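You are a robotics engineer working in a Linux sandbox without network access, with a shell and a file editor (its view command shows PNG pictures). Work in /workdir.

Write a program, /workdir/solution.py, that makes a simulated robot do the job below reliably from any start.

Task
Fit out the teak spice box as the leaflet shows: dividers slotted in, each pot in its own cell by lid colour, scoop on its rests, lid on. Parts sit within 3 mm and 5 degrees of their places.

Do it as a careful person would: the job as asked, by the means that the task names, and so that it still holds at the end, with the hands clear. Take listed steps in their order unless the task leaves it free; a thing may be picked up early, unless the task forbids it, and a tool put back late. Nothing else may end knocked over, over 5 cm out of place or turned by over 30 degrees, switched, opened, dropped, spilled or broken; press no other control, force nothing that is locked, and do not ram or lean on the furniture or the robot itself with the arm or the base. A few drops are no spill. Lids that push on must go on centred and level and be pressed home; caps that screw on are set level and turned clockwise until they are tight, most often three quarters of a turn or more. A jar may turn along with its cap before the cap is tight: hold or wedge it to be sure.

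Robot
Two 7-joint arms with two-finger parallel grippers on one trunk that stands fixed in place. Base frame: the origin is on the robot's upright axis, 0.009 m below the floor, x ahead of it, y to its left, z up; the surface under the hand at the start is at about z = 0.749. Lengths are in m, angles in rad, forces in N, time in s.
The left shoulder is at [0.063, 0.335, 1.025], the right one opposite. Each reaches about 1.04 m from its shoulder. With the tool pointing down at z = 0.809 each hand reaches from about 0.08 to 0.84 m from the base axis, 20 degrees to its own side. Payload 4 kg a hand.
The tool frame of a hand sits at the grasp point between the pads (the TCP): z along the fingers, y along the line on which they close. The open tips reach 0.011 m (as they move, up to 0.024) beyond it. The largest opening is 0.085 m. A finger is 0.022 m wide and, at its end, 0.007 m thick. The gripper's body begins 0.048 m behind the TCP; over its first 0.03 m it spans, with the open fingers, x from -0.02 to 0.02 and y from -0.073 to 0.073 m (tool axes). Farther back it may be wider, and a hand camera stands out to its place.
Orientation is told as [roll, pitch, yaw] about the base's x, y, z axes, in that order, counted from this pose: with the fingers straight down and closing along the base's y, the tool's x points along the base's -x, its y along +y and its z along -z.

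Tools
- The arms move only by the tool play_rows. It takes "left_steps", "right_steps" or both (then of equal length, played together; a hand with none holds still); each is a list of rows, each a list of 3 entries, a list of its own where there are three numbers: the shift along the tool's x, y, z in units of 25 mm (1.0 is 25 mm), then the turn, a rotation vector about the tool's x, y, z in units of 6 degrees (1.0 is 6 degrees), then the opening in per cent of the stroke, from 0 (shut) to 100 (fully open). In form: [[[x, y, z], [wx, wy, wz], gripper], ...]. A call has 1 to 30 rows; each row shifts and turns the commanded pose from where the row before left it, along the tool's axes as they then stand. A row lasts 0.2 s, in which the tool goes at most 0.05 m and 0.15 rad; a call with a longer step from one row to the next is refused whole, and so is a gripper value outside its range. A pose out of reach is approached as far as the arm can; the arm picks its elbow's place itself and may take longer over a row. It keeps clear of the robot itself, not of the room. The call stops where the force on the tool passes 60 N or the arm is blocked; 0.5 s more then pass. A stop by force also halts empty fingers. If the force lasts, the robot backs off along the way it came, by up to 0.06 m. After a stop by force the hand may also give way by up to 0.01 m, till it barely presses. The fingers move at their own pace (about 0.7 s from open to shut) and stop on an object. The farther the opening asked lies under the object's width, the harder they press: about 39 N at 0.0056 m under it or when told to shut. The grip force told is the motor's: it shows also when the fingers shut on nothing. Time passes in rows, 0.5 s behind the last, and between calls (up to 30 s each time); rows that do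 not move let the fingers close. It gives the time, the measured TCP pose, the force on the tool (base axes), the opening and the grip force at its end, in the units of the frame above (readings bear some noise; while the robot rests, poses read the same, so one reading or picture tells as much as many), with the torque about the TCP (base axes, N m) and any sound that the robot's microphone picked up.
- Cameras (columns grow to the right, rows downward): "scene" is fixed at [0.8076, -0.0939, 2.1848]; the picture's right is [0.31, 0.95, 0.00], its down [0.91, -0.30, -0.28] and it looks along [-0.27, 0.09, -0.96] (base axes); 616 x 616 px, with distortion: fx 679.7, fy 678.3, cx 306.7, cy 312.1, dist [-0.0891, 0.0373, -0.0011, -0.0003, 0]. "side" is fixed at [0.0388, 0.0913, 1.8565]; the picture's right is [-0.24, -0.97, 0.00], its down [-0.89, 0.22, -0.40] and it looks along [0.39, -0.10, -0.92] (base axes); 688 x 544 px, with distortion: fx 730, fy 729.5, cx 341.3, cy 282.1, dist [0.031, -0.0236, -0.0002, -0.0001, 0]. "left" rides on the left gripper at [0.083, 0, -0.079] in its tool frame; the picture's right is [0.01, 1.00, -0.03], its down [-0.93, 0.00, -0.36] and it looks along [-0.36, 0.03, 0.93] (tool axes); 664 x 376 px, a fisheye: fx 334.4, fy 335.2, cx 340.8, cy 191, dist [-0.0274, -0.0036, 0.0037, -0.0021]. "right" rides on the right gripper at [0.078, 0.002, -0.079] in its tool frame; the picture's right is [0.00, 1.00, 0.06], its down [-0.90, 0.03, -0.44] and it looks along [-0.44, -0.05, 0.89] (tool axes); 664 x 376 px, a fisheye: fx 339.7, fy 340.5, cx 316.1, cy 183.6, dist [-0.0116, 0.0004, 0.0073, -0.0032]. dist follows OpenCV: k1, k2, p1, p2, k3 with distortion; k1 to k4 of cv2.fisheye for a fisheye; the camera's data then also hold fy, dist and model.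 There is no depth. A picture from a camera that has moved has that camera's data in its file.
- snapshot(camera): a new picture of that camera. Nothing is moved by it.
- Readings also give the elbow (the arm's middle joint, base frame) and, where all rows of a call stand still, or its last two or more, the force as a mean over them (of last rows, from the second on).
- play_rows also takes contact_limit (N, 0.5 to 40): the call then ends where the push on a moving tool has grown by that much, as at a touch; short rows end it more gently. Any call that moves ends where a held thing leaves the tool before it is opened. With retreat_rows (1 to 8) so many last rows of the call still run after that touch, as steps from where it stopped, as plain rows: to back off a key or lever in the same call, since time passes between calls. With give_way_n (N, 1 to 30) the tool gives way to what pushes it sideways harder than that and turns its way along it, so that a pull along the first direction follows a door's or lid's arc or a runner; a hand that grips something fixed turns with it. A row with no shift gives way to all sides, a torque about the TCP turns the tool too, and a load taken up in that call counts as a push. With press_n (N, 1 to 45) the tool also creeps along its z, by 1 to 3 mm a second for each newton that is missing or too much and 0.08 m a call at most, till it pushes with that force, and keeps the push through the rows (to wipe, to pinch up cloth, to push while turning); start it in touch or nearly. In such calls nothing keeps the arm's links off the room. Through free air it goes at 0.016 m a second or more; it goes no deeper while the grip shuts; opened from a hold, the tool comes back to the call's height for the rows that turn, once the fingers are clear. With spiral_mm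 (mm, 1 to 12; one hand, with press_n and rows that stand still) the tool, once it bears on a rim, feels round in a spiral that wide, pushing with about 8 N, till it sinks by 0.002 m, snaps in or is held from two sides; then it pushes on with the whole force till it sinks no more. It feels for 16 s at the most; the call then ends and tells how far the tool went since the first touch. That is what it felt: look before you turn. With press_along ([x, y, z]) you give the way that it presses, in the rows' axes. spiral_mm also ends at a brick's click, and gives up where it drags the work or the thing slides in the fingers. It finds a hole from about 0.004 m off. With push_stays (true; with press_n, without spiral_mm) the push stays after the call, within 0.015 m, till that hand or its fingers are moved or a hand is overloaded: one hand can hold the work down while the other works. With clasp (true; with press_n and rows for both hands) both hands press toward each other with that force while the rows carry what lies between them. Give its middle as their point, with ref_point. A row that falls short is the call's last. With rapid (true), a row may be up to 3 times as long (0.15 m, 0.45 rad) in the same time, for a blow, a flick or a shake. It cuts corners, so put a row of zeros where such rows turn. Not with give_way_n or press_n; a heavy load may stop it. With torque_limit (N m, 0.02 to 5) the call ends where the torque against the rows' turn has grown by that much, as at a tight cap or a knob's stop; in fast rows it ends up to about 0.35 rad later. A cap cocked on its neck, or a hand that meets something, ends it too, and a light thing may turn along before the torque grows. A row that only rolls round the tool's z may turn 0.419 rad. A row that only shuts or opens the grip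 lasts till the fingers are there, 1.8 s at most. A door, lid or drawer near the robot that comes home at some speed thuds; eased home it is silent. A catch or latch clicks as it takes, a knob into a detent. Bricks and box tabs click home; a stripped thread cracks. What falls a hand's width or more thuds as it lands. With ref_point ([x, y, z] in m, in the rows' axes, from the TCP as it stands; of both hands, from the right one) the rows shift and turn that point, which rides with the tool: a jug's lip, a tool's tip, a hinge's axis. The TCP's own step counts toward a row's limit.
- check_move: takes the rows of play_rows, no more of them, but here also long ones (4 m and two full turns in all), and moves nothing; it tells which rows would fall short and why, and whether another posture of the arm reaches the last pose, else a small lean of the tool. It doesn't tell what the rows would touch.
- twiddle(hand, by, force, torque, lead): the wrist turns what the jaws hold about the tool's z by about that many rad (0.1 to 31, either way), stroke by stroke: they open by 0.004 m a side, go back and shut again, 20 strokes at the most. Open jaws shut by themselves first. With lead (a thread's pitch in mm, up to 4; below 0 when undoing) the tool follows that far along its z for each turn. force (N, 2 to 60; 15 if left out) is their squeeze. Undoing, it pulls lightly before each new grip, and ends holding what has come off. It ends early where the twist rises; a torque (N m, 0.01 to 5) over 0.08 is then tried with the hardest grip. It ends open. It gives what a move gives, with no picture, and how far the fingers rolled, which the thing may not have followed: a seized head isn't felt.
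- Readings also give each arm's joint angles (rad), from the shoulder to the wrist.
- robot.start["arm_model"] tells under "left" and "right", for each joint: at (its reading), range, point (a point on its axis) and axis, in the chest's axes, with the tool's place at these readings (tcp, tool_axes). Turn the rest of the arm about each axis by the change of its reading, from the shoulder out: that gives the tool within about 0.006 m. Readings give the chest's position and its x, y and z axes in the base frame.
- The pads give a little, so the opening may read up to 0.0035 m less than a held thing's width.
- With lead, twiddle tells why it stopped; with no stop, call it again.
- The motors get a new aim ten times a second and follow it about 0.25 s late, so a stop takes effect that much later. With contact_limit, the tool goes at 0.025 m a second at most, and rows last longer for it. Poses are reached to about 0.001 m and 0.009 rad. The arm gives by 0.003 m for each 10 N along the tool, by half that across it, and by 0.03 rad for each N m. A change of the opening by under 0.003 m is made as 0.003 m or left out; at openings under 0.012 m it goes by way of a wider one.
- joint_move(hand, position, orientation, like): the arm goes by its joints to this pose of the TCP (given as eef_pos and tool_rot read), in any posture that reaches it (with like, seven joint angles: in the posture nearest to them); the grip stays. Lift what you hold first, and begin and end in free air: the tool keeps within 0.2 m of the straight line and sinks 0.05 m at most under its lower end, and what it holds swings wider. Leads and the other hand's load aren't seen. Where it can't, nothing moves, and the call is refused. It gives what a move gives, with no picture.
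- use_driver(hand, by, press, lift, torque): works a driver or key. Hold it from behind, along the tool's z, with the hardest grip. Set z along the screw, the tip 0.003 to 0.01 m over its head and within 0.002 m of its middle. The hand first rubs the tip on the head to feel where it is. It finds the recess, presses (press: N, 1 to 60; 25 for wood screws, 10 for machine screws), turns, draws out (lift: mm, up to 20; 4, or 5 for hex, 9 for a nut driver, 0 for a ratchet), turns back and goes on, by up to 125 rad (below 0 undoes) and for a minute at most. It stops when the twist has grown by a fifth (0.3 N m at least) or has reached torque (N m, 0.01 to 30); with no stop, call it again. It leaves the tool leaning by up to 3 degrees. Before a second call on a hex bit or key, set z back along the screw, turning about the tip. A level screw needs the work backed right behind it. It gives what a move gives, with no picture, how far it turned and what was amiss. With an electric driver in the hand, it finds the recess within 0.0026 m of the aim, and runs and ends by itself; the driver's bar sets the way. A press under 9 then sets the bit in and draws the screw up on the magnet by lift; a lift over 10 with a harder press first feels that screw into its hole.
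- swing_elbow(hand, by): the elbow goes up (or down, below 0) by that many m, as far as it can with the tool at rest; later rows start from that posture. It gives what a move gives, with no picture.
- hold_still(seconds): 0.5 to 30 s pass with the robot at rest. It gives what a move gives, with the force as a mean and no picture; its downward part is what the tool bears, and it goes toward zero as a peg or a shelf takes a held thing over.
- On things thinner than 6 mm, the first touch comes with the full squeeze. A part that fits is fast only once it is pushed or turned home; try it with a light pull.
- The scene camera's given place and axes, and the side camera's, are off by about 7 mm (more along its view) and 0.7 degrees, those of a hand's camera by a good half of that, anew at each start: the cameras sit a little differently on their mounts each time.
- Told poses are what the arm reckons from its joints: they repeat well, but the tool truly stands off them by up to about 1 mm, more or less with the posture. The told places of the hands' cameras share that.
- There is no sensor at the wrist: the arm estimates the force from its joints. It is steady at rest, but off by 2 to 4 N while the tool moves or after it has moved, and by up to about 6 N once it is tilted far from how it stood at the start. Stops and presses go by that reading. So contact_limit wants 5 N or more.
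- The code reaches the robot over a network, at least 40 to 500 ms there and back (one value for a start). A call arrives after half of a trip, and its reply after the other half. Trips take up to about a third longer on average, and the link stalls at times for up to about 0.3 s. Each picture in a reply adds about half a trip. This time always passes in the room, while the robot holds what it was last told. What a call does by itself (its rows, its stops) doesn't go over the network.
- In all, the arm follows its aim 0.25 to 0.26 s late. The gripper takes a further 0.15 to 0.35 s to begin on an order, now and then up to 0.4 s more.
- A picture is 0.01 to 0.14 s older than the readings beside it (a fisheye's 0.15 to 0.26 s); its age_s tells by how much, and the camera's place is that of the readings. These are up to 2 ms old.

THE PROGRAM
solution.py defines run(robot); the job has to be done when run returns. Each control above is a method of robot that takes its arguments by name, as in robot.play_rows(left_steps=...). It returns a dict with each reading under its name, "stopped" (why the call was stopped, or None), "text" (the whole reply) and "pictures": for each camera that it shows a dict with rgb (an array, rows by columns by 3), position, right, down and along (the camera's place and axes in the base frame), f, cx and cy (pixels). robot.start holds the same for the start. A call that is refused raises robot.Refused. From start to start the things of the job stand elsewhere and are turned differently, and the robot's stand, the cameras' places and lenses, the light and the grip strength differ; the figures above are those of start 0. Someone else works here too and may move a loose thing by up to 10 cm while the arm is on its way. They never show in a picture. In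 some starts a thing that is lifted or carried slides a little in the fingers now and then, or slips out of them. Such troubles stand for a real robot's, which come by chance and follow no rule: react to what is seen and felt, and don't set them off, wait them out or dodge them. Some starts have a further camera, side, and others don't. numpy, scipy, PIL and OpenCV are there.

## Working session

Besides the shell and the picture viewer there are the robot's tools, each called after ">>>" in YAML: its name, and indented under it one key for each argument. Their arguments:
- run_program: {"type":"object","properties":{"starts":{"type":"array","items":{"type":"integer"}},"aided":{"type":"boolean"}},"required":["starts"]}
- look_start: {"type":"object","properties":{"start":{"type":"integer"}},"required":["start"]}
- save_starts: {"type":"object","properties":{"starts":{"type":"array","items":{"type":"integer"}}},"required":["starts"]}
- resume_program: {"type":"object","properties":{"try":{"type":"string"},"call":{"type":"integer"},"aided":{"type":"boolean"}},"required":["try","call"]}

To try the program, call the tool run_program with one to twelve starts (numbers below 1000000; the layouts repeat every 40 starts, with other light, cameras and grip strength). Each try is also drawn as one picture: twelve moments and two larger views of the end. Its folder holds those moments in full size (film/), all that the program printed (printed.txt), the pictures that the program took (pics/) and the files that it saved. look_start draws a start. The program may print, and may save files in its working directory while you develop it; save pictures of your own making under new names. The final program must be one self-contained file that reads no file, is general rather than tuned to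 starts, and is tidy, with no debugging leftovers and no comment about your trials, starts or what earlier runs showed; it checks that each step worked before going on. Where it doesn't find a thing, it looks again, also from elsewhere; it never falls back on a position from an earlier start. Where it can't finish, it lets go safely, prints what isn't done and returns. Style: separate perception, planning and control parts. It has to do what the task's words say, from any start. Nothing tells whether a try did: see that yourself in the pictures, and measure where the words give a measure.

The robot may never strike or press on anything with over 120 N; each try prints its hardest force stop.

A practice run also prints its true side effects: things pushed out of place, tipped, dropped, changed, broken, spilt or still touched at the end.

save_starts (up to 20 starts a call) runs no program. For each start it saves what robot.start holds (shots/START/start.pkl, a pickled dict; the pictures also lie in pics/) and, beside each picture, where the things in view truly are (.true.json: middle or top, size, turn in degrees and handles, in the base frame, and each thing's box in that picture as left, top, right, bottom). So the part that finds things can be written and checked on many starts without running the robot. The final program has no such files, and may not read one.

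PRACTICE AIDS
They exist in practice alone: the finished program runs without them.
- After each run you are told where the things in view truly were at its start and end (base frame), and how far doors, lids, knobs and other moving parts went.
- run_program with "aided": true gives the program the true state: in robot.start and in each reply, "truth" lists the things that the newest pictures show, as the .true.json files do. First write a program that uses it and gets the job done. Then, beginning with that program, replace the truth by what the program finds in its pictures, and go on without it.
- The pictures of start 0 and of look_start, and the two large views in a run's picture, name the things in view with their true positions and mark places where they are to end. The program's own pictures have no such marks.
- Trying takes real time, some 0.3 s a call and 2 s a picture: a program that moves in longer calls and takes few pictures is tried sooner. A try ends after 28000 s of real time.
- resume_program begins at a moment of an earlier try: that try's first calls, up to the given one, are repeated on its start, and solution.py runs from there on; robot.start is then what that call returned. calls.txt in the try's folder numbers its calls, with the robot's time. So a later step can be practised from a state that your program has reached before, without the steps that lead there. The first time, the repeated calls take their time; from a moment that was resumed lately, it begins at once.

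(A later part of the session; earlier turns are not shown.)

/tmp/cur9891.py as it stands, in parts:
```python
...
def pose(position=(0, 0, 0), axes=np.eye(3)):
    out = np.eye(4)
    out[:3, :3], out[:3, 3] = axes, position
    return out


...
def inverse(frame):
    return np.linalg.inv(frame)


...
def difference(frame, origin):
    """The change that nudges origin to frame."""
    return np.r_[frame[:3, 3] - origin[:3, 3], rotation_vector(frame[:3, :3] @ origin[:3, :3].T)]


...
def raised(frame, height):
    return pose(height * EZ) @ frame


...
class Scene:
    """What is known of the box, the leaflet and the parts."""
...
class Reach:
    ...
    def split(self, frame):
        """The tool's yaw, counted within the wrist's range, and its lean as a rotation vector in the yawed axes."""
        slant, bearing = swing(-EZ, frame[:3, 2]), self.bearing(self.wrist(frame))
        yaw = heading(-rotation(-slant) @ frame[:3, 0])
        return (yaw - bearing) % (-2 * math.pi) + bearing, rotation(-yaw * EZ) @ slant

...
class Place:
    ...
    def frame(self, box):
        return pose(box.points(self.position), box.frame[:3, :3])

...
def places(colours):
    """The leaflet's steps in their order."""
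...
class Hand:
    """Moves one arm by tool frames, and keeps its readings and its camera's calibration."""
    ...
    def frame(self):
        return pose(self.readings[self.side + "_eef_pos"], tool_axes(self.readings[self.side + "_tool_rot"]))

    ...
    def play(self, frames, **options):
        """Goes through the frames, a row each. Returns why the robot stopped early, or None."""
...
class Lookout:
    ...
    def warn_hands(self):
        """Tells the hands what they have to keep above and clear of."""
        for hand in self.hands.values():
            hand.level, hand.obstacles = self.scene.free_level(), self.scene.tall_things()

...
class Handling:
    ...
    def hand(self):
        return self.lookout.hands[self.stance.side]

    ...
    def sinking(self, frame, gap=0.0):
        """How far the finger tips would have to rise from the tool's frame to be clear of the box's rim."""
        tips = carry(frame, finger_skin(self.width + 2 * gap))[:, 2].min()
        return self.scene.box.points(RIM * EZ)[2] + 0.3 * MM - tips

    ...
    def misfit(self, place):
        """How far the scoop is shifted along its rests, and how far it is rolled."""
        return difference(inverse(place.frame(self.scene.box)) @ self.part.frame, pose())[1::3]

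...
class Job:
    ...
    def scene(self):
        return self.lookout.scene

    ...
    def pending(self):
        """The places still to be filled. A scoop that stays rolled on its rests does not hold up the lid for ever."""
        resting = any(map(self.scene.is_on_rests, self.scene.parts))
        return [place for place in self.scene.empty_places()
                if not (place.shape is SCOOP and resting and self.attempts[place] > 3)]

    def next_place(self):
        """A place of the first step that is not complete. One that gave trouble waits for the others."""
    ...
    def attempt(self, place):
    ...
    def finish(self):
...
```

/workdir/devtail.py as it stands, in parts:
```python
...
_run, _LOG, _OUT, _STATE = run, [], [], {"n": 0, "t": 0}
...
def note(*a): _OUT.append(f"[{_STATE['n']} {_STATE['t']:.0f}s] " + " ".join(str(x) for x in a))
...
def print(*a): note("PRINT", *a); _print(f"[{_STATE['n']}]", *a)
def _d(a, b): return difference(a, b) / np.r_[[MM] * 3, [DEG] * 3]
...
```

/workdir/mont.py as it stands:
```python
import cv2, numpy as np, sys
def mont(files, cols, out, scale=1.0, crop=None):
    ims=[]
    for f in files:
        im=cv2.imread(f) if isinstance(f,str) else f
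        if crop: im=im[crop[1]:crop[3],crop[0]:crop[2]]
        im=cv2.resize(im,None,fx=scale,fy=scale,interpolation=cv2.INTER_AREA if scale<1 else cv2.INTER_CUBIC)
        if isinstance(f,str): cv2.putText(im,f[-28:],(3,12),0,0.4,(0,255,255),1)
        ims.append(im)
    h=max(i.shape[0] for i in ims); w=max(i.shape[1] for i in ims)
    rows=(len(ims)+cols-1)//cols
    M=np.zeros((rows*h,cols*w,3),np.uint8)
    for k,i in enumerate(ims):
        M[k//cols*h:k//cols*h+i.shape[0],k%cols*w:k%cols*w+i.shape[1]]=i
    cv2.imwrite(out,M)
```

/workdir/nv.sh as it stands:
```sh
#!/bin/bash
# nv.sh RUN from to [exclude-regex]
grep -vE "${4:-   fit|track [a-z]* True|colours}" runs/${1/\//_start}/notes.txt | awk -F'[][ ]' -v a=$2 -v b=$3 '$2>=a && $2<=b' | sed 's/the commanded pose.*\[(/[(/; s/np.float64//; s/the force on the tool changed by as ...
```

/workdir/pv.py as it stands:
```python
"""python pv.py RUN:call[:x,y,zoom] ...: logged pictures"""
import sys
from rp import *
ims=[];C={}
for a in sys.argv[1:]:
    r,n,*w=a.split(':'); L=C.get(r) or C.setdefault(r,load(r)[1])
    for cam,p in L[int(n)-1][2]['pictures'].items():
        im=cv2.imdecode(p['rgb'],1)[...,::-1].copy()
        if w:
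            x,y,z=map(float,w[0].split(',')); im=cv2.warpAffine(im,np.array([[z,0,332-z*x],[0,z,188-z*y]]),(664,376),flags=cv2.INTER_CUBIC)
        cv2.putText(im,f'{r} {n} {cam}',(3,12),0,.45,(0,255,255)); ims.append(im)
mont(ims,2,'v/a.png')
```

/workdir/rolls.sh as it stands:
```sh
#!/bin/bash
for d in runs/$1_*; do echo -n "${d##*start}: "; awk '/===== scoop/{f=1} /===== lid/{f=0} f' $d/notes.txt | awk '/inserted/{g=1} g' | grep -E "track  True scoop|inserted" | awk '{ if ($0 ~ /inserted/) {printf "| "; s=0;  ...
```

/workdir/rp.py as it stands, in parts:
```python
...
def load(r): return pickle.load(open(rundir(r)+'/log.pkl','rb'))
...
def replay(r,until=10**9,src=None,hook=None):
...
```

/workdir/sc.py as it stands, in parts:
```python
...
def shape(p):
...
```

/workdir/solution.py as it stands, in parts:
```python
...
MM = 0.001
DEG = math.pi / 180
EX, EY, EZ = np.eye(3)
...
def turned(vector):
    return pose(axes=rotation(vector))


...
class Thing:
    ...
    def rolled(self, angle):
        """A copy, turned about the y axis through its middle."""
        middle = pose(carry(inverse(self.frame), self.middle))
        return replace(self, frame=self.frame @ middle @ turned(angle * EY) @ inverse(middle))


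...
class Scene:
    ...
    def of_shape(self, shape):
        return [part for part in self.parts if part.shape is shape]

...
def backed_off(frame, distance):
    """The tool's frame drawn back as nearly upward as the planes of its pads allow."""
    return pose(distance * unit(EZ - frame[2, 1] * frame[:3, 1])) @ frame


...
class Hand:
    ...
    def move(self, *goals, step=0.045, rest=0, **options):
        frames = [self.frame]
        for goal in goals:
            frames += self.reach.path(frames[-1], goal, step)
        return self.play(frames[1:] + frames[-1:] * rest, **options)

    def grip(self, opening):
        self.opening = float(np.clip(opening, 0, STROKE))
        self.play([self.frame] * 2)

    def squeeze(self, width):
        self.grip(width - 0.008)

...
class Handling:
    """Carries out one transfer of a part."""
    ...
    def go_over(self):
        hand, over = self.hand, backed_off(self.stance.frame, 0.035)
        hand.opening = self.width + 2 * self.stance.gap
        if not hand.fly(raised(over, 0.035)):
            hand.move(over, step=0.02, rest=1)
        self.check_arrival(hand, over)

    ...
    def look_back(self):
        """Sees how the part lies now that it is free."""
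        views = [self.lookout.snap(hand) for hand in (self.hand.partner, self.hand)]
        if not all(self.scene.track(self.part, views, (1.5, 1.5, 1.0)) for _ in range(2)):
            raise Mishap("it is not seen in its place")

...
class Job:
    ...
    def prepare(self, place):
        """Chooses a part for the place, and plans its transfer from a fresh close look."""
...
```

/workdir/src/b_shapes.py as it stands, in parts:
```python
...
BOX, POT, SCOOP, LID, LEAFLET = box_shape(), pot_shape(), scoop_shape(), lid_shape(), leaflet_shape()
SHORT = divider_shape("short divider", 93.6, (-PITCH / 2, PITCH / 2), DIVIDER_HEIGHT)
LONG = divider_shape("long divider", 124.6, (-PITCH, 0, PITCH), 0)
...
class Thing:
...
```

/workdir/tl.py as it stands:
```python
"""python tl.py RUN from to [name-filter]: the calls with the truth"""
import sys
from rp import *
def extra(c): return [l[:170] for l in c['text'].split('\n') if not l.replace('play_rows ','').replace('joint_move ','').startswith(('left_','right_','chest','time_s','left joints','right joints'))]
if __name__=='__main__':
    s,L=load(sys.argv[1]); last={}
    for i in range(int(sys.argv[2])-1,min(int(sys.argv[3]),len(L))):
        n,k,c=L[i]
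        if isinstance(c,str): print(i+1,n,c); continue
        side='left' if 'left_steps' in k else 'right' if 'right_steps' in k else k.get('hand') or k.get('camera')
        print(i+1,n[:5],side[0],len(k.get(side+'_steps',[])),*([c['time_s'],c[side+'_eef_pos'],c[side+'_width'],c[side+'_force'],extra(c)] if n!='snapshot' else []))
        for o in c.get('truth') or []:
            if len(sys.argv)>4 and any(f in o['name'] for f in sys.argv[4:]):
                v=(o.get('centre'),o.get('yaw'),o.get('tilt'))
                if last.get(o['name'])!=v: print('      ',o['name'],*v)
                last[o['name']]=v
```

View /workdir/v/a.png

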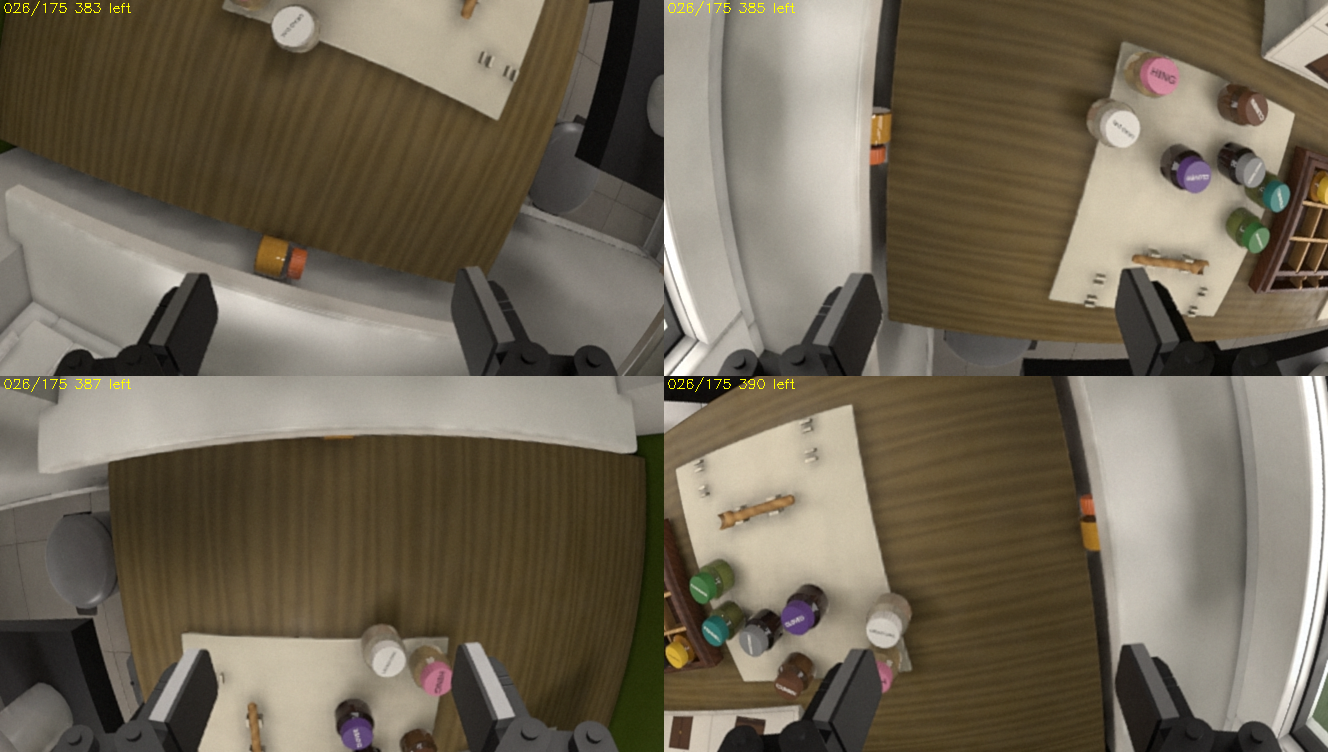

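```bash
cd /workdir && ./nv.sh 026/180 495 802 "   fit|colours|track [a-z]+ True" | cut -c1-150 | sed 's/track True scoop//' | awk 'NR<=75'
```

```text
[495 1214s] RESULT brown pot [ 0.34 0.13 0.22 -0.02 0.04 -0. ]
[495 1214s] ===== scoop
[501 1231s] track True box sup 0.75 0.77/114 0.71/125 moved [ 0.81 0.66 0.17 -0.01 -0. 0.08]
[501 1231s] lose scoop 
[501 1231s] inspect [0.48 0.22 0.76] scoop
[507 1248s] track True box sup 0.68 0.62/44 0.76/37 0.60/44 moved [-1.76 -0.57 0.09 0. 0. -0.09]
[507 1248s] add scoop 0.69 ((0.72), 175, 0.1) [482.3 214.9 756.4] lean 56.5 x [0.54 0.13 0.83] z [-0.83 -0.11 0.55] None
[510 1290s]  sup 0.63 0.63/52 moved [-0.13 0.05 -0.84 0.05 -1.47 0.04]
[510 1290s] take cost 7.12: left cost 0.38 gap 6.0 yaw -261 tilt 7 hold [18.64 44.72 10.76] -> left cost 2.20 gap 6.0 yaw -276 tilt 10 hold [18.64 44.
[513 1330s] STOP stopped in row 12 (left hand): contact; [('left', [-0.3, -0.2, 0.6])]
[516 1335s] PRINT scoop: the fingers met something on their way down
[516 1335s] lose scoop 
[516 1335s] survey [0.48 0.21 0.76] cpu 283
[525 1357s] track True box sup 0.76 0.71/87 0.69/33 0.77/112 0.77/86 moved [ 0.67 0.25 0.24 -0. 0.01 -0.01]
[525 1357s] lead scoop 0.76 ((0.78), 239, 0.2) [482.7 215. 755.9] lean 58.0 x [0.52 0.12 0.85] z [-0.84 -0.12 0.53]
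[525 1357s] lead scoop 0.52 ((0.62), 172, 0.0) [536.1 -11.5 795.1] lean 7.6 x [ 0.99 -0.09 -0.11] z [ 0.1 -0.08 0.99]
[525 1357s] inspect [0.48 0.22 0.76] scoop
[533 1392s] track True box sup 0.74 0.63/43 0.78/37 0.72/44 moved [-0.38 -0.03 -0.07 0. -0. 0.01]
[533 1392s] add scoop 0.77 ((0.79), 175, 0.1) [482.2 215.1 755.4] lean 57.0 x [0.53 0.13 0.84] z [-0.83 -0.11 0.54] None
[533 1392s] RESULT scoop None
[533 1392s] ===== scoop
[536 1434s]  sup 0.63 0.63/52 moved [-0.69 -0.19 -0.42 -0.12 -0.29 0.01]
[536 1434s] take cost 22.06: left cost 8.30 gap 12.0 yaw -261 tilt 17 hold [ 18.85 -24.08 10.88] -> left cost 11.19 gap 6.0 yaw -276 tilt 20 hold [ 18
[540 1478s] width 11.2 of 11.5 err [ 1.21 -1.5 2.74 -0.25 -0.1 -0.08] force [-0.1, -2.8, 5.8]
[553 1494s] inserted [ 0.15 -0.6 2.41 -0.19 0.02 -0.18] force [-2.0, 0.7, -0.3] width 11.2
[558 1500s]  sup 0.62 0.50/40 0.67/57 moved [ 0.06 -0.95 -0.24 0.42 5.76 0.01]
[558 1500s]  sup 0.63 0.53/41 0.67/57 moved [-0.01 -0.03 -0.01 0.05 0.65 -0.01]
[558 1500s] RESULT scoop None
[558 1500s] ===== scoop
[561 1510s]  sup 0.70 0.70/47 moved [-0.47 -1.27 0.64 0.69 6.66 -0.15]
[565 1522s] STOP stopped in row 9 (left hand): contact; [('left', [-0.9, 1.1, 0.0])]
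[572 1530s]  sup 0.69 0.60/55 0.73/58 moved [ 0.63 2.83 -0.64 -0.84 -0.99 0.1 ]
[572 1530s]  sup 0.69 0.61/54 0.74/58 moved [-0. 0.01 -0.1 -0.07 0.03 -0. ]
[574 1536s] STOP stopped in row 9 (left hand): contact; [('left', [-2.0, 1.1, -2.2])]
[581 1544s]  sup 0.68 0.58/54 0.74/58 moved [-0.09 -1.16 0.11 -0.23 -0.74 0.06]
[581 1544s]  sup 0.68 0.59/53 0.74/58 moved [-0. -0.01 0.01 -0.01 -0.03 0. ]
[583 1551s] STOP stopped in row 9 (left hand): contact; [('left', [-1.6, -0.1, -0.1])]
[590 1559s]  sup 0.68 0.58/53 0.73/58 moved [-0.22 1.04 -0.33 -0.04 0.73 -0.1 ]
[590 1559s]  sup 0.68 0.59/53 0.73/58 moved [-0. -0.01 0. -0.02 0.55 -0.02]
[592 1566s] STOP stopped in row 9 (left hand): contact; [('left', [-1.4, 1.0, -0.4])]
[599 1574s]  sup 0.67 0.59/54 0.70/59 moved [ 0.6 -0.32 0.65 0.01 -2.12 0.08]
[599 1574s]  sup 0.67 0.59/54 0.72/58 moved [ 0. -0.02 0.04 0.05 0.24 -0.02]
[601 1580s] STOP stopped in row 8 (left hand): contact; [('left', [-1.7, 1.0, 0.5])]
[608 1589s]  sup 0.70 0.60/53 0.75/58 moved [-0.05 0.09 -0.1 0.06 -4.03 -0.03]
[608 1589s]  sup 0.70 0.61/53 0.75/57 moved [-0. -0. 0.03 0.04 -0.17 0. ]
[610 1594s] STOP stopped in row 8 (left hand): contact; [('left', [-0.5, 0.4, -2.6])]
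[617 1602s]  sup 0.67 0.56/52 0.73/57 moved [-0.22 -0.55 -0.37 0.06 5.69 0.05]
[617 1602s]  sup 0.66 0.56/53 0.73/58 moved [ 0. 0. -0.06 -0.13 0.28 0.01]
[619 1608s] STOP stopped in row 9 (left hand): contact; [('left', [-0.5, 1.0, -1.0])]
[626 1617s]  sup 0.67 0.59/54 0.72/58 moved [-0. 0.26 -0.22 -0.13 -3.05 0.09]
[626 1617s]  sup 0.67 0.58/53 0.72/58 moved [ 0. 0.01 -0.02 0. -0.14 0. ]
[628 1623s] STOP stopped in row 9 (left hand): contact; [('left', [0.8, 0.5, 0.1])]
[635 1632s]  sup 0.66 0.57/53 0.72/58 moved [ 0.03 -1.28 0.48 0.51 4.21 -0.23]
[635 1632s]  sup 0.67 0.57/53 0.73/58 moved [-0. -0. 0.08 0.09 0.64 -0.04]
[637 1638s] STOP stopped in row 10 (left hand): contact; [('left', [-0.5, 0.1, -0.6])]
[644 1647s]  sup 0.68 0.59/54 0.74/58 moved [-0.14 0.51 -0.21 -0.2 -4.12 0.11]
[644 1647s]  sup 0.68 0.58/53 0.73/58 moved [ 0.01 0.03 -0.02 0.04 0.38 -0.01]
[646 1654s] STOP stopped in row 9 (left hand): contact; [('left', [-0.1, 0.2, -0.5])]
[653 1662s]  sup 0.68 0.59/53 0.74/58 moved [ 0.19 -0.19 0.23 -0.06 -0.15 -0.02]
[653 1662s]  sup 0.69 0.59/53 0.74/58 moved [-0. -0.01 0.02 -0.02 -0.68 0.01]
[655 1668s] STOP stopped in row 9 (left hand): contact; [('left', [-1.1, 0.7, 0.9])]
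[660 1673s]  sup 0.66 0.57/52 0.72/59 moved [-0.02 -0.08 -0.12 -0.34 -3.45 0.11]
[660 1673s]  sup 0.66 0.57/52 0.72/59 moved [ 0. -0. -0.01 -0.02 -0.11 0.01]
[662 1679s] STOP stopped in row 8 (left hand): contact; [('left', [-1.3, -0.7, -0.2])]
[669 1688s]  sup 0.67 0.57/53 0.72/57 moved [-0. 0.85 0.03 0.46 10.39 -0.12]
[669 1688s]  sup 0.65 0.57/54 0.69/59 moved [-0. -0.01 -0.04 -0.12 -0.11 0.01]
[669 1688s] RESULT scoop None
[669 1688s] ===== scoop
[671 1695s]  sup 0.68 0.68/50 moved [-0.83 -0.35 0.81 0.8 -0.8 0.08]
[675 1707s] STOP stopped in row 9 (left hand): contact; [('left', [-1.5, 1.8, -1.0])]
[682 1715s]  sup 0.66 0.57/55 0.71/59 moved [ 1.05 0.74 -0.51 -0.86 -7.05 -0.06]
[682 1715s]  sup 0.65 0.54/52 0.72/57 moved [ 0.01 0.02 -0.14 -0.06 -0.21 0.01]
[684 1721s] STOP stopped in row 9 (left hand): contact; [('left', [-2.1, 0.6, -0.9])]
[691 1730s]  sup 0.66 0.56/52 0.72/57 moved [-0.42 -1.17 -0.39 0.13 1.74 -0.06]
[691 1730s]  sup 0.67 0.59/54 0.72/58 moved [-0.01 -0.04 -0.08 -0.02 0.4 -0.01]
```

```bash
cd /workdir && python pv.py 026/180:571 026/180:572:332,250,2 026/180:509:332,188,2 026/180:510:332,188,2 2>&1 | tail -3; python tl.py 026/180 561 582 | cut -c1-150
```

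```text
561 snaps l 0
562 play_ l 20 1516.2 [0.5149, -0.0257, 0.873] 0.0238 [0.0, 0.9, -1.3] []
563 play_ l 5 1517.9 [0.5144, -0.0248, 0.8385] 0.0238 [-1.0, -0.4, -1.5] []
564 play_ l 5 1519.6 [0.514, -0.0272, 0.8092] 0.0166 [-1.1, 0.2, -1.3] []
565 play_ l 13 1522.1 [0.5134, -0.0275, 0.8028] 0.0166 [-0.9, 1.1, 0.0] ["stopped in row 9 (left hand): the force on the tool changed by as much as wa
566 play_ l 2 1523.6 [0.5134, -0.0275, 0.8028] 0.0112 [-1.0, 0.4, -0.8] []
567 play_ l 4 1525.1 [0.5157, -0.0252, 0.803] 0.0112 [-1.4, -0.7, 1.2] []
568 play_ l 2 1526.6 [0.5156, -0.0251, 0.8024] 0.0158 [-2.0, 0.7, -0.1] []
569 play_ l 7 1528.7 [0.5166, -0.0251, 0.8318] 0.0158 [-1.7, 0.9, -3.4] []
570 play_ l 4 1530.2 [0.5165, -0.025, 0.8725] 0.0158 [-1.1, -0.5, -2.1] []
571 snaps r 0
572 snaps l 0
573 play_ l 9 1533.7 [0.513, -0.0246, 0.8091] 0.0158 [-1.4, 0.9, -2.6] []
574 play_ l 13 1536.2 [0.5135, -0.0249, 0.8028] 0.0166 [-2.0, 1.1, -2.2] ["stopped in row 9 (left hand): the force on the tool changed by as much as w
575 play_ l 2 1537.9 [0.5132, -0.0247, 0.8033] 0.0112 [0.5, 0.7, -2.2] []
576 play_ l 4 1539.5 [0.5159, -0.0259, 0.8031] 0.0112 [-0.4, -0.6, 0.5] []
577 play_ l 2 1541.0 [0.5153, -0.0261, 0.8023] 0.0158 [-2.2, -0.4, -0.3] []
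578 play_ l 7 1543.0 [0.5163, -0.0261, 0.8317] 0.0158 [-0.6, -1.5, -3.6] []
579 play_ l 4 1544.5 [0.5157, -0.0255, 0.8719] 0.0158 [-0.8, 0.1, -2.0] []
580 snaps r 0
581 snaps l 0
582 play_ l 9 1548.1 [0.5127, -0.0257, 0.8096] 0.0158 [-2.2, 0.2, -1.5] []
```

View /workdir/v/a.png

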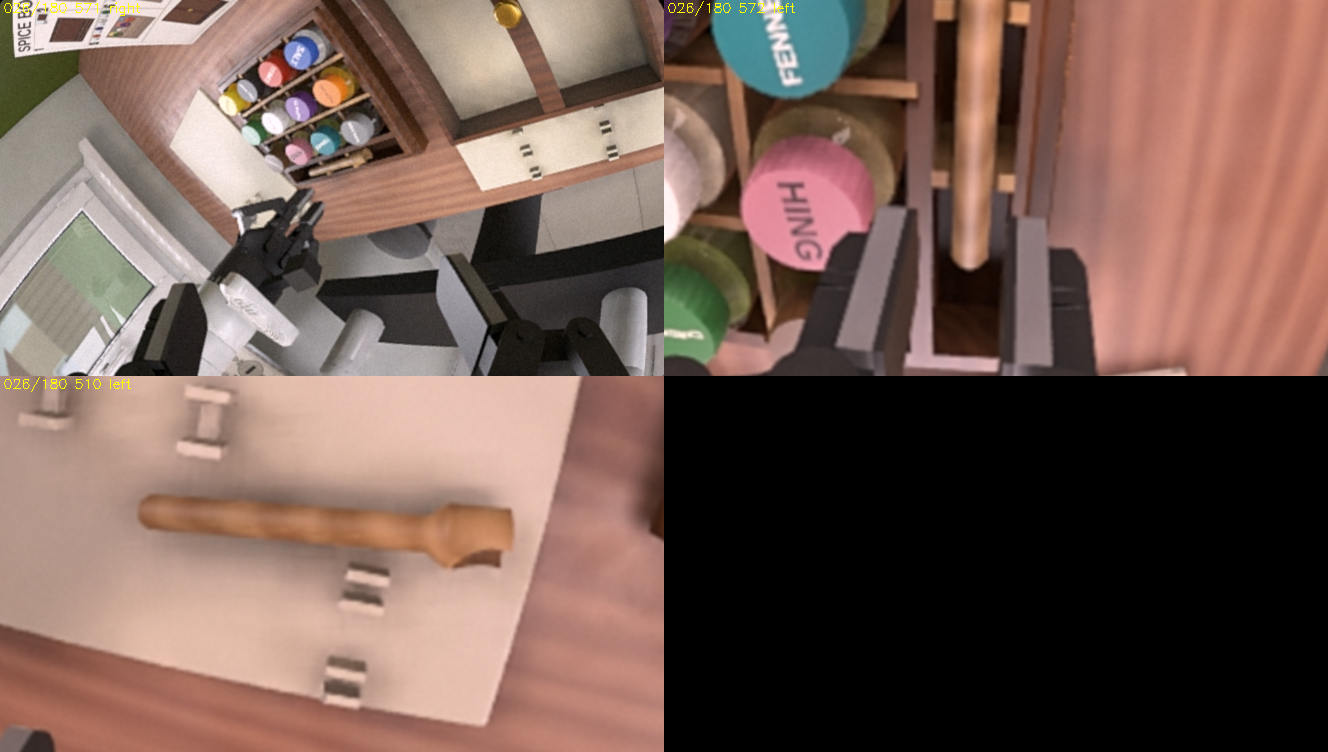

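```bash
cd /workdir && cat > tb.py <<'E'
"""python tb.py RUN: per turn_back, what was asked and what the hand did"""
import sys
from rp import *
def hook(M):
    H=M.Handling; tb=H.turn_back; play=M.Hand.play; lb=H.look_back; S={}
    def p(self,frames,**k):
        r=play(self,frames,**k); S.setdefault('f',[]).append((self.frame,frames[-1],self.readings[self.side+'_force'],self.width)); return r
    def t(self,place,shift,roll,aside):
        S['f']=[]; S['place']=place; S['r0']=self.misfit(place); tb(self,place,shift,roll,aside)
        home=place.frame(self.scene.box); hold=M.raised(self.stance.hold.frame,place.drop); out=[]
        F=S['f']
        if len(F)>5:
            axis=M.inverse(F[2][0])@home; axis[1,3]=0
            for f,g,force,w in F[1:5]:
                d=M.difference(M.inverse(home)@f@axis,M.pose()); out.append(f'x{d[0]*1e3:5.2f} z{d[2]*1e3:5.2f} r{d[4]/M.DEG:4.1f}')
        S['txt']=f'{M._STATE["n"]} {self.hand.side[0]} ask {-roll/M.DEG:4.1f} aside {aside*1e3:5.2f} sink {self.sinking(F[1][0],.0025)*1e3:4.1f} | '+' | '.join(out)
    def l(self):
        lb(self)
        if 'txt' in S: print(S.pop('txt'),f'roll {S["r0"][1]/M.DEG:.1f} -> {self.misfit(S["place"])[1]/M.DEG:.1f}',flush=True)
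    H.turn_back=t; M.Hand.play=p; H.look_back=l
replay(sys.argv[1],hook=hook)
E
(timeout 570 python tb.py 026/180 > /tmp/tb180.txt 2>&1 & timeout 570 python tb.py 026/193 > /tmp/tb193.txt 2>&1; wait; cat /tmp/tb180.txt; echo; cat /tmp/tb193.txt)
```

```text
570 l ask  5.5 aside  0.00 sink -0.0 | x 0.28 z 0.02 r-0.0 | x 0.28 z 0.02 r-0.0 | x-0.15 z 0.17 r 5.7 | x-0.26 z-0.43 r 5.7 roll -71.9 -> -72.9
579 l ask  5.5 aside -0.33 sink -0.1 | x-0.02 z-0.52 r 0.2 | x-0.25 z-0.02 r-0.0 | x 0.17 z-0.27 r 5.4 | x-0.41 z-1.08 r 5.4 roll -72.9 -> -73.7
588 l ask  5.5 aside -0.65 sink  0.0 | x-0.15 z-0.30 r-0.0 | x 0.08 z 0.01 r 0.0 | x-0.10 z 0.14 r 5.4 | x 0.01 z-0.66 r 5.4 roll -73.7 -> -72.5
597 l ask  5.5 aside -0.86 sink -0.3 | x-0.82 z-0.30 r 0.1 | x-0.15 z-0.01 r 0.0 | x-0.03 z-0.07 r 5.3 | x-0.19 z-0.07 r 5.4 roll -72.5 -> -74.3
606 l ask  5.5 aside -1.23 sink  0.2 | x-1.50 z-1.02 r 0.5 | x-0.17 z-0.01 r-0.0 | x-0.12 z-0.08 r 5.4 | x-1.50 z-1.68 r 5.9 roll -74.3 -> -78.5
615 l ask  5.5 aside -1.30 sink  0.0 | x-0.65 z-0.50 r 0.1 | x-0.10 z-0.01 r-0.0 | x-0.08 z 0.12 r 5.5 | x-1.47 z-0.97 r 5.6 roll -78.5 -> -72.6
624 l ask  5.5 aside -1.28 sink -0.2 | x-1.50 z-0.62 r 0.2 | x-0.38 z-0.03 r-0.0 | x-0.10 z-0.00 r 5.4 | x-0.29 z 0.00 r 5.6 roll -72.6 -> -75.8
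633 l ask  5.5 aside -1.30 sink -0.1 | x-1.21 z-1.04 r 0.2 | x-0.46 z-0.03 r-0.0 | x 0.02 z-0.50 r 5.5 | x 0.01 z-0.60 r 5.5 roll -75.8 -> -70.9
642 l ask  5.5 aside -1.30 sink -0.1 | x-1.37 z-0.96 r 0.4 | x-0.32 z-0.02 r-0.0 | x-0.12 z-0.45 r 5.5 | x-0.22 z-0.55 r 5.5 roll -70.9 -> -74.6
651 l ask  5.5 aside -1.30 sink -0.0 | x-1.07 z-0.64 r 0.2 | x 0.01 z 0.00 r-0.0 | x-0.04 z 0.23 r 5.2 | x-0.14 z 0.23 r 5.2 roll -74.6 -> -75.4
658 l ask  5.5 aside -1.30 sink -0.4 |  roll -75.4 -> -79.0
667 l ask  5.5 aside -1.30 sink -0.3 | x-0.97 z-0.83 r 0.1 | x-0.53 z-0.04 r-0.0 | x-0.51 z-0.42 r 5.5 | x-0.59 z-0.41 r 5.7 roll -79.0 -> -68.8
680 l ask  5.5 aside  0.00 sink -0.2 | x 0.61 z-0.12 r 0.4 | x-0.01 z-0.00 r 0.0 | x 0.22 z-0.17 r 5.6 | x-0.01 z-0.86 r 5.6 roll -69.5 -> -76.8
689 l ask  5.5 aside -0.65 sink -0.2 | x-0.33 z-0.28 r 0.1 | x 0.15 z 0.01 r 0.0 | x-0.04 z-0.16 r 5.4 | x 0.07 z-0.86 r 5.4 roll -76.8 -> -74.6
698 l ask  5.5 aside -0.81 sink  0.0 | x-0.71 z-0.51 r 0.2 | x-0.21 z-0.02 r 0.0 | x-0.31 z 0.22 r 5.4 | x-1.25 z-0.87 r 5.6 roll -74.6 -> -71.1
707 l ask  5.5 aside -0.91 sink -0.2 | x-1.10 z-0.95 r 0.6 | x-0.44 z-0.03 r 0.0 | x-0.28 z-0.20 r 5.5 | x-0.39 z-0.30 r 5.5 roll -71.1 -> -67.2
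714 l ask  5.5 aside -0.99 sink -0.4 |  roll -67.2 -> -57.7
723 l ask  5.5 aside -0.79 sink -0.2 | x-0.46 z-0.35 r 0.5 | x-0.05 z-0.00 r-0.0 | x-0.16 z 0.13 r 5.4 | x-1.21 z-0.77 r 5.7 roll -57.7 -> -48.5
732 l ask  5.5 aside -0.60 sink -0.2 | x-0.15 z-0.19 r-0.0 | x 0.15 z 0.01 r-0.0 | x-0.20 z 0.24 r 5.3 | x-0.30 z-0.55 r 5.7 roll -48.5 -> -51.7
741 l ask  5.5 aside -1.05 sink -0.3 | x-0.73 z-0.80 r 0.1 | x 0.06 z 0.00 r-0.0 | x 0.06 z-0.57 r 5.5 | x-1.03 z-1.37 r 5.5 roll -51.7 -> -50.6
748 l ask  5.5 aside -1.27 sink -0.4 |  roll -50.6 -> -57.0
757 l ask  5.5 aside -1.30 sink -0.3 | x-1.31 z-0.72 r 0.2 | x-0.25 z-0.02 r-0.0 | x-0.25 z 0.11 r 5.1 | x-1.68 z-1.68 r 5.7 roll -57.0 -> -56.8
764 l ask  5.5 aside -1.30 sink -0.4 |  roll -56.8 -> -57.2
771 l ask  5.5 aside -1.30 sink -0.4 |  roll -57.2 -> -57.1

464 l ask  5.5 aside  0.00 sink  0.5 | x 0.45 z-0.15 r 0.6 | x 0.73 z 0.06 r-0.0 | x 0.53 z 0.01 r 5.7 | x 0.33 z-0.99 r 5.7 roll -6.5 -> -4.6
473 l ask  4.6 aside -0.18 sink  0.7 | x 0.35 z-0.16 r-0.0 | x 0.55 z 0.04 r-0.0 | x 0.62 z-0.02 r 4.4 | x-0.12 z-1.02 r 4.4 roll -4.6 -> -8.2
482 l ask  5.5 aside -0.58 sink  0.7 | x-0.97 z-1.01 r 0.7 | x 0.08 z 0.01 r 0.0 | x 0.24 z-0.37 r 5.8 | x-1.59 z-1.87 r 5.8 roll -8.2 -> -5.9
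491 l ask  5.5 aside -0.74 sink  0.8 | x-0.96 z-1.16 r 0.6 | x-0.21 z-0.02 r-0.0 | x-0.02 z-0.08 r 5.6 | x-0.71 z-1.28 r 5.6 roll -5.9 -> -8.7
500 l ask  5.5 aside -1.15 sink  0.8 | x-1.31 z-1.32 r 0.2 | x-0.04 z-0.00 r-0.0 | x-0.48 z-0.06 r 5.3 | x-1.59 z-2.06 r 5.3 roll -8.7 -> 11.6
509 l ask -5.5 aside -0.42 sink  0.7 | x 0.23 z-0.25 r-0.5 | x 0.42 z-0.03 r-0.0 | x 0.60 z 0.09 r-5.7 | x-0.27 z-0.90 r-5.3 roll 11.6 -> 13.5
518 l ask -5.5 aside -0.06 sink  0.8 | x 0.45 z-0.21 r 0.1 | x 0.36 z-0.02 r 0.0 | x 0.51 z 0.05 r-5.6 | x 0.41 z-0.05 r-5.6 roll 13.5 -> 11.6
527 l ask -5.5 aside  0.13 sink  0.9 | x 0.25 z-0.11 r 0.1 | x 0.35 z-0.02 r 0.0 | x 0.53 z 0.54 r-5.7 | x 0.43 z 0.44 r-5.7 roll 11.6 -> 6.9
536 l ask -5.5 aside  0.16 sink  0.6 | x 0.27 z-0.33 r-0.0 | x 0.35 z-0.02 r-0.0 | x 0.42 z 0.10 r-5.8 | x 0.12 z-1.09 r-5.5 roll 6.9 -> 10.9
545 l ask -5.5 aside  0.63 sink  0.8 | x 0.89 z-0.33 r-0.0 | x 0.36 z-0.02 r-0.0 | x 0.49 z-0.00 r-5.3 | x 0.41 z-0.10 r-5.3 roll 10.9 -> 7.2
554 l ask -5.5 aside  0.72 sink  0.7 | x 1.20 z-0.22 r 0.0 | x 0.22 z-0.02 r 0.0 | x 0.58 z 0.04 r-5.5 | x 1.72 z-1.07 r-5.5 roll 7.2 -> 11.4
563 l ask -5.5 aside  1.20 sink  0.5 | x 1.79 z-0.03 r-0.2 | x 0.26 z-0.02 r 0.0 | x 0.70 z 0.02 r-5.6 | x 0.62 z 0.03 r-5.6 roll 11.4 -> 6.7
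576 l ask -5.4 aside  0.00 sink  0.9 | x 0.02 z-0.42 r 0.0 | x 0.23 z-0.02 r 0.0 | x 0.35 z-0.01 r-5.3 | x-0.11 z-0.79 r-5.3 roll 5.4 -> 12.2
585 l ask -5.5 aside  0.60 sink  0.7 | x 0.62 z-0.43 r 0.0 | x 0.39 z-0.03 r 0.0 | x 0.62 z-0.19 r-5.6 | x 0.49 z-0.28 r-5.5 roll 12.2 -> 6.5
594 l ask -5.5 aside  0.59 sink  0.7 | x 1.15 z-0.42 r-0.1 | x 0.42 z-0.03 r 0.0 | x 0.54 z 0.02 r-5.7 | x 0.52 z-0.09 r-5.6 roll 6.5 -> 5.8
603 l ask -5.5 aside  0.83 sink  0.5 | x 1.46 z-0.13 r-0.1 | x 0.55 z-0.04 r 0.0 | x 0.46 z 0.11 r-5.5 | x 0.36 z-0.09 r-5.5 roll 5.8 -> -1.7
```

```bash
cd /workdir && cat exp_tail.py; cat dump.py; grep -n "add scoop" runs/02[56]*/notes.txt | awk '{print $1,$2}' FS='lean' | sed 's/notes.txt.*add scoop//' | cut -c1-110 | awk '{k=$1; a[k]=$0} END{for(k in a) print a[k]}' | sed 's/.*start//; s/\/ .*\] *\([0-9.]*\) x.*/ \1/' | sort | tr '\n' ';'
```

```text
def _run(robot):
    job = Job(robot); lo = job.lookout; lo.get_bearings(); sc = job.scene
    place = places(list(LID_COLOURS))[-2]; sc.places = [place]; lo.survey_mats(); part = sc.of_shape(SCOOP)[0]; lo.warn_hands()
    rel = lambda: _d(inverse(place.frame(sc.box)) @ part.frame, pose())
    t, goal = job.prepare(place); H = Handling(lo, t); H.take(); H.carry(t.put.frame); H.insert(place); a = rel(); hand = H.hand
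    H.let_go(t.put.gap); part.frame = place.frame(sc.box); H.look_back(); b = rel()
    note(f"EXP held {a} free {b}")
    for k in range(14):
        aim = 0 if abs(b[4]) > 3.5 else (8 if b[4] > 0 else -8); keep = part.frame; part.frame = part.rolled(-aim * DEG).frame
        n = len(_LOG); H.turn_back(place); part.frame = keep; H.look_back(); c = rel()
        ws = [round(l[2][hand.side + "_width"] / MM, 1) for l in _LOG[n + 2:n + 4]]; fs = [np.round(l[2][hand.side + "_force"]) for l in _LOG[n + 1:n + 5]]
        note(f"EXP roll {b[4]:.1f} aim {b[4] + np.clip(aim - b[4], -5.5, 5.5):.1f} got {c[4]:.1f}  {c[:3]} {ws}", *fs); b = c
from rp import *
def dump(r):
    f=rundir(r)+'/fits.pkl'
    if not os.path.exists(f):
        M=replay(r); ids={}; VV=[]
        def tv(v):
            if id(v) not in ids: ids[id(v)]=len(VV); VV.append({**v.__dict__,'rgb':cv2.imencode('.png',v.rgb.astype(np.uint8))[1],'blockers':v.blockers.items})
            return ids[id(v)]
        tt=lambda t:(t.shape.kind,t.frame,t.scale)
        pickle.dump(([(n,tt(t),[tv(v) for v in V],[tt(o) for o in O],s) for n,t,V,O,s in M._FITS],VV),open(f,'wb'))
    return pickle.load(open(f,'rb'))
def fits(M,r,kind,sel=lambda n,s,V:True):
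    F,VV=dump(r); S={s.kind:s for s in (M.BOX,M.POT,M.SCOOP,M.LID,M.LEAFLET,M.SHORT,M.LONG)}
    def mv(i):
        v=M.View.__new__(M.View); v.__dict__.update(VV[i]); v.rgb=cv2.imdecode(v.rgb,1).astype(np.float32); v.blockers=M.Solids(v.blockers); return v
    mt=lambda t:M.Thing(S[t[0]],t[1],t[2])
    for n,t,V,O,s in F:
        if kind in t[0] and sel(n,s,V): yield n,mt(t),[mv(i) for i in V],[mt(o) for o in O]
def current():
    os.system('cat src/*.py > /tmp/cur%d.py'%os.getpid()); return module('/tmp/cur%d.py'%os.getpid())
149 6.9;164 6.2;165 5.5;168 11.4;169 8.7;172 6.7;173 32.0;175 4.1;175 55.4;177 5.0;180 56.7;180 57.0;183 6.6;184 6.8;185 5.8;187 6.4;188 6.6;190 7.4;191 5.1;192 6.4;193 6.3;194 6.1;195 7.3;196 5.3;
```

```bash
cd /workdir && python - <<'E'
import glob,re,numpy as np
out=[]
for f in sorted(glob.glob('runs/02[3456]*/notes.txt')):
    L=[l for l in open(f) if 'add scoop' in l]
    r=[]
    for l in L[:2]:
        x,z=[np.array(list(map(float,m.split()))) for m in re.findall(r' [xz] \[([^\]]*)\]',l)]
        y=np.cross(z,x); r.append('%.0f/%.0f'%(np.degrees(np.arctan2(-x[2],z[2])),np.degrees(y[2])))
    if len(r)>1: out.append(f.split('start')[1].split('/')[0]+':'+','.join(r))
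print(' '.join(out))
E
sed -n '445,456p' runs/026_start193/calls.txt | cut -c1-120; grep -n "===== scoop" runs/026_start193/notes.txt runs/026_start195/notes.txt runs/026_start180/notes.txt| cut -c1-80
```

```text
121:3/1,6/0 123:3/0,6/0 130:-3/0,-11/0 131:4/-0,7/1 136:4/0,9/0 138:-3/1,-7/0 139:-4/0,-6/0 142:-5/1,-5/0 146:-2/0,-5/0 149:6/0,7/0 149:10/-0,7/0 164:5/1,6/1 165:-3/1,-6/0 168:-6/1,-12/-0 169:5/0,9/0 172:5/-0,7/-0 175:-5/1,55/0 177:-5/0,-5/-0 180:-56/-3,-56/-3 183:-5/2,-6/0 184:2/2,7/1 185:-4/1,-6/0 173:-7/-2,-32/-3 180:-56/-2,-56/-3 187:-5/1,-6/0 188:-6/0,-7/0 190:1/1,7/1 191:-5/-0,-5/0 192:6/0,6/0 193:2/-0,6/0 194:3/0,6/1 195:5/1,7/0 196:5/0,5/1
445 928.6 s play_rows
446 930.0 s play_rows
447 930.1 s snapshot
448 930.2 s snapshot
449 931.9 s play_rows
450 933.9 s play_rows
451 935.2 s play_rows
452 935.3 s snapshot
453 935.4 s snapshot
454 941.8 s play_rows
455 941.9 s snapshot
456 947.7 s play_rows
runs/026_start193/notes.txt:251:[416 848s] ===== scoop
runs/026_start193/notes.txt:288:[453 935s] ===== scoop
runs/026_start193/notes.txt:327:[565 1108s] ===== scoop
runs/026_start195/notes.txt:251:[418 848s] ===== scoop
runs/026_start195/notes.txt:288:[454 935s] ===== scoop
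runs/026_start180/notes.txt:300:[495 1214s] ===== scoop
runs/026_start180/notes.txt:331:[533 1392s] ===== scoop
runs/026_start180/notes.txt:351:[558 1500s] ===== scoop
runs/026_start180/notes.txt:390:[669 1688s] ===== scoop
```

```bash
cd /workdir && mkdir -p states && cat > mkstate.py <<'E'
"""python mkstate.py RUN call: the program's knowledge at that call, as a snippet for resumed practice runs"""
import sys,base64
from rp import *
r,n=sys.argv[1],int(sys.argv[2]); M=replay(r,n); j=M.job; sc=j.scene; st=dict(load(r)[0]); st.pop('truth',None)
st['pictures']={k:{a:b for a,b in p.items() if a!='rgb'} for k,p in st['pictures'].items()}
T=lambda t:(t.shape.kind,t.frame,t.scale,t.colour,t.label)
D=dict(start=st,box=T(sc.box),leaflet=T(sc.leaflet),colours=[p.label for p in sc.places if p.label],**{k:[T(t) for t in getattr(sc,k)] for k in('parts','homes','lost')},
       hands={k:(h.correction,h.reach.fence,h.opening) for k,h in j.hands.items()})
open(f'states/{r.replace("/","_")}_{n}.py','w').write('_BLOB = %r\n'%base64.b64encode(pickle.dumps(D)).decode())
E
cat > resume_tail.py <<'E'
def _resumed(robot):
    import base64
    D = pickle.loads(base64.b64decode(_BLOB)); now = dict(robot.start); robot.start = D["start"]; job = Job(robot)
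    S = {s.kind: s for s in (BOX, POT, SCOOP, LID, LEAFLET, SHORT, LONG)}; T = lambda t: Thing(S[t[0]], *t[1:])
    sc = job.lookout.scene = Scene(T(D["box"])); sc.leaflet = T(D["leaflet"]); sc.places = places(D["colours"])
    for k in ("parts", "homes", "lost"): setattr(sc, k, [T(t) for t in D[k]])
    for k, h in job.hands.items(): h.correction, h.reach.fence, h.opening = D["hands"][k]; h.readings.update(now)
    job.lookout.warn_hands(); return job
def _run(robot):
    job = _resumed(robot)
    try:
        while job.pending(): job.attempt(job.next_place())
    except Mishap as m: print(m)
    job.finish()
E
(timeout 570 python mkstate.py 026/193 453 & timeout 570 python mkstate.py 026/180 558; wait); ls -la states
```

```text
total 48
drwxr-xr-x  2 agent agent  4096 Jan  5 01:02 .
drwxr-xr-x 11 agent agent  4096 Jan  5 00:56 ..
-rw-r--r--  1 agent agent 18171 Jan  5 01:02 026_180_558.py
-rw-r--r--  1 agent agent 18187 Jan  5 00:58 026_193_453.py
```

```bash
cd /workdir && cat > exp_tail.py <<'E'
def _run(robot):
    job = _resumed(robot); lo, sc = job.lookout, job.scene; place = sc.places[-2]; part = sc.of_shape(SCOOP)[0]
    t, goal = job.prepare(place); H = Handling(lo, t); hand = H.hand; H.go_over(); rng = np.random.default_rng(1); felt = []
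    base, gap = place.frame(sc.box), 2.5 * MM
    for k in range(N):
        shift, roll = H.misfit(place); aim = 0 if abs(roll) > 3.5 * DEG else rng.choice([-11, 11]) * DEG
        turn = np.clip(roll - aim, -14 * DEG, 14 * DEG); lift = LIFTS[k % len(LIFTS)] * MM
        home = base @ pose((np.mean(felt) if felt else 0) * EX); now, hold = home @ pose(shift * EY), raised(H.stance.hold.frame, place.drop)
        start = now @ turned(math.copysign(4 * DEG, turn) * EY) @ hold
        hand.opening = H.width + 2 * gap
        hand.move(raised(start, 0.006), step=0.02, rest=1)
        hand.move(raised(start, -0.012), step=0.002, contact_limit=6); f0 = hand.frame; sink = H.sinking(f0, gap)
        hand.squeeze(H.width); f1 = hand.frame; axis = inverse(f1) @ now; axis[1, 3] = 0
        at = lambda f: _d(inverse(base) @ f @ axis, pose())
        felt.append(at(f1)[0] * MM)
        end = home @ turned(-turn * EY) @ inverse(axis); end = raised(end, max(H.sinking(end, gap) - sink, 0) + lift)
        hand.move(end, rest=1); f2 = hand.frame; w = hand.width
        hand.grip(H.width + 2 * gap); f3 = hand.frame
        over = backed_off(hand.frame, 0.03); hand.move(over, raised(over, 0.04), step=0.012, rest=1)
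        part.frame = part.rolled(-turn).frame; H.look_back(); got = H.misfit(place)[1]
        note(f"EXP lift {lift / MM:.1f} roll {roll / DEG:5.1f} aim {(roll - turn) / DEG:5.1f} got {got / DEG:5.1f} miss {(got - roll + turn) / DEG:5.1f} w {w / MM:.1f}",
             *[f"| {a[0]:5.2f} {a[2]:5.2f}" for a in map(at, (f0, f1, f2, f3))], f"r {at(f2)[4]:.1f}")
N, LIFTS = 24, (0.2, 1.2)
E
cat src/*.py devtail.py states/026_193_453.py resume_tail.py exp_tail.py > solution.py; python -m py_compile solution.py
```

```text
(no output)
```

>>> resume_program:
  try: "026_start193"
  call: 453

```text
start 193: the program ran to its end; ended at 1279 s after 196 calls; force stops 0; side effects: none; picture: runs/027_start193/film.png
truly, at the start (base frame, m): teak spice box middle [0.682, -0.054, 0.765], turned -82.0 degrees; short divider middle [0.505, -0.4, 0.766], turned 94.0 degrees; short divider middle [0.537, -0.398, 0.766], turned 94.0 degrees; short divider middle [0.57, -0.396, 0.766], turned 94.0 degrees; long divider middle [0.495, 0.26, 0.766], turned 94.0 degrees; long divider middle [0.545, 0.261, 0.766], turned 89.0 degrees; turmeric pot middle [0.705, 0.217, 0.78], turned 98.0 degrees; pepper pot middle [0.815, 0.398, 0.773], turned 95.0 degrees; chilli pot middle [0.638, 0.246, 0.78], turned 148.0 degrees; salt pot middle [0.708, 0.292, 0.78], turned -154.0 degrees; cardamom pot middle [0.617, 0.386, 0.78], turned -16.0 degrees; urad dal pot middle [0.675, 0.376, 0.78], turned -24.0 degrees; cloves pot middle [0.725, 0.158, 0.78], turned 70.0 degrees; toor dal pot middle [0.624, 0.166, 0.78], turned -136.0 degrees; cumin pot middle [0.628, 0.304, 0.78], turned 90.0 degrees; hing pot middle [0.759, 0.335, 0.78], turned 69.0 degrees
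truly, at the end (base frame, m): teak spice box middle [0.682, -0.054, 0.765], turned -82.0 degrees; short divider middle [0.696, -0.052, 0.768], turned 8.0 degrees; short divider middle [0.704, -0.105, 0.768], turned 8.0 degrees; short divider middle [0.689, 0.001, 0.768], turned 8.0 degrees; long divider middle [0.723, -0.048, 0.768], turned -82.0 degrees; long divider middle [0.67, -0.056, 0.768], turned 98.0 degrees; turmeric pot middle [0.739, 0.035, 0.782], turned 91.0 degrees; pepper pot middle [0.746, -0.017, 0.782], turned 73.0 degrees; chilli pot middle [0.753, -0.071, 0.782], turned -174.0 degrees; salt pot middle [0.761, -0.125, 0.782], turned -177.0 degrees; cardamom pot middle [0.686, 0.027, 0.782], turned -38.0 degrees; urad dal pot middle [0.693, -0.026, 0.782], turned -63.0 degrees; cloves pot middle [0.699, -0.078, 0.782], turned 46.0 degrees; toor dal pot middle [0.708, -0.131, 0.782], turned -159.0 degrees; cumin pot middle [0.632, 0.02, 0.782], turned 83.0 degrees; hing pot middle [0.64, -0.034, 0.782], turned 47.0 degrees
[196] real 495 cpu 14 elbow (0.1201, 178)
```

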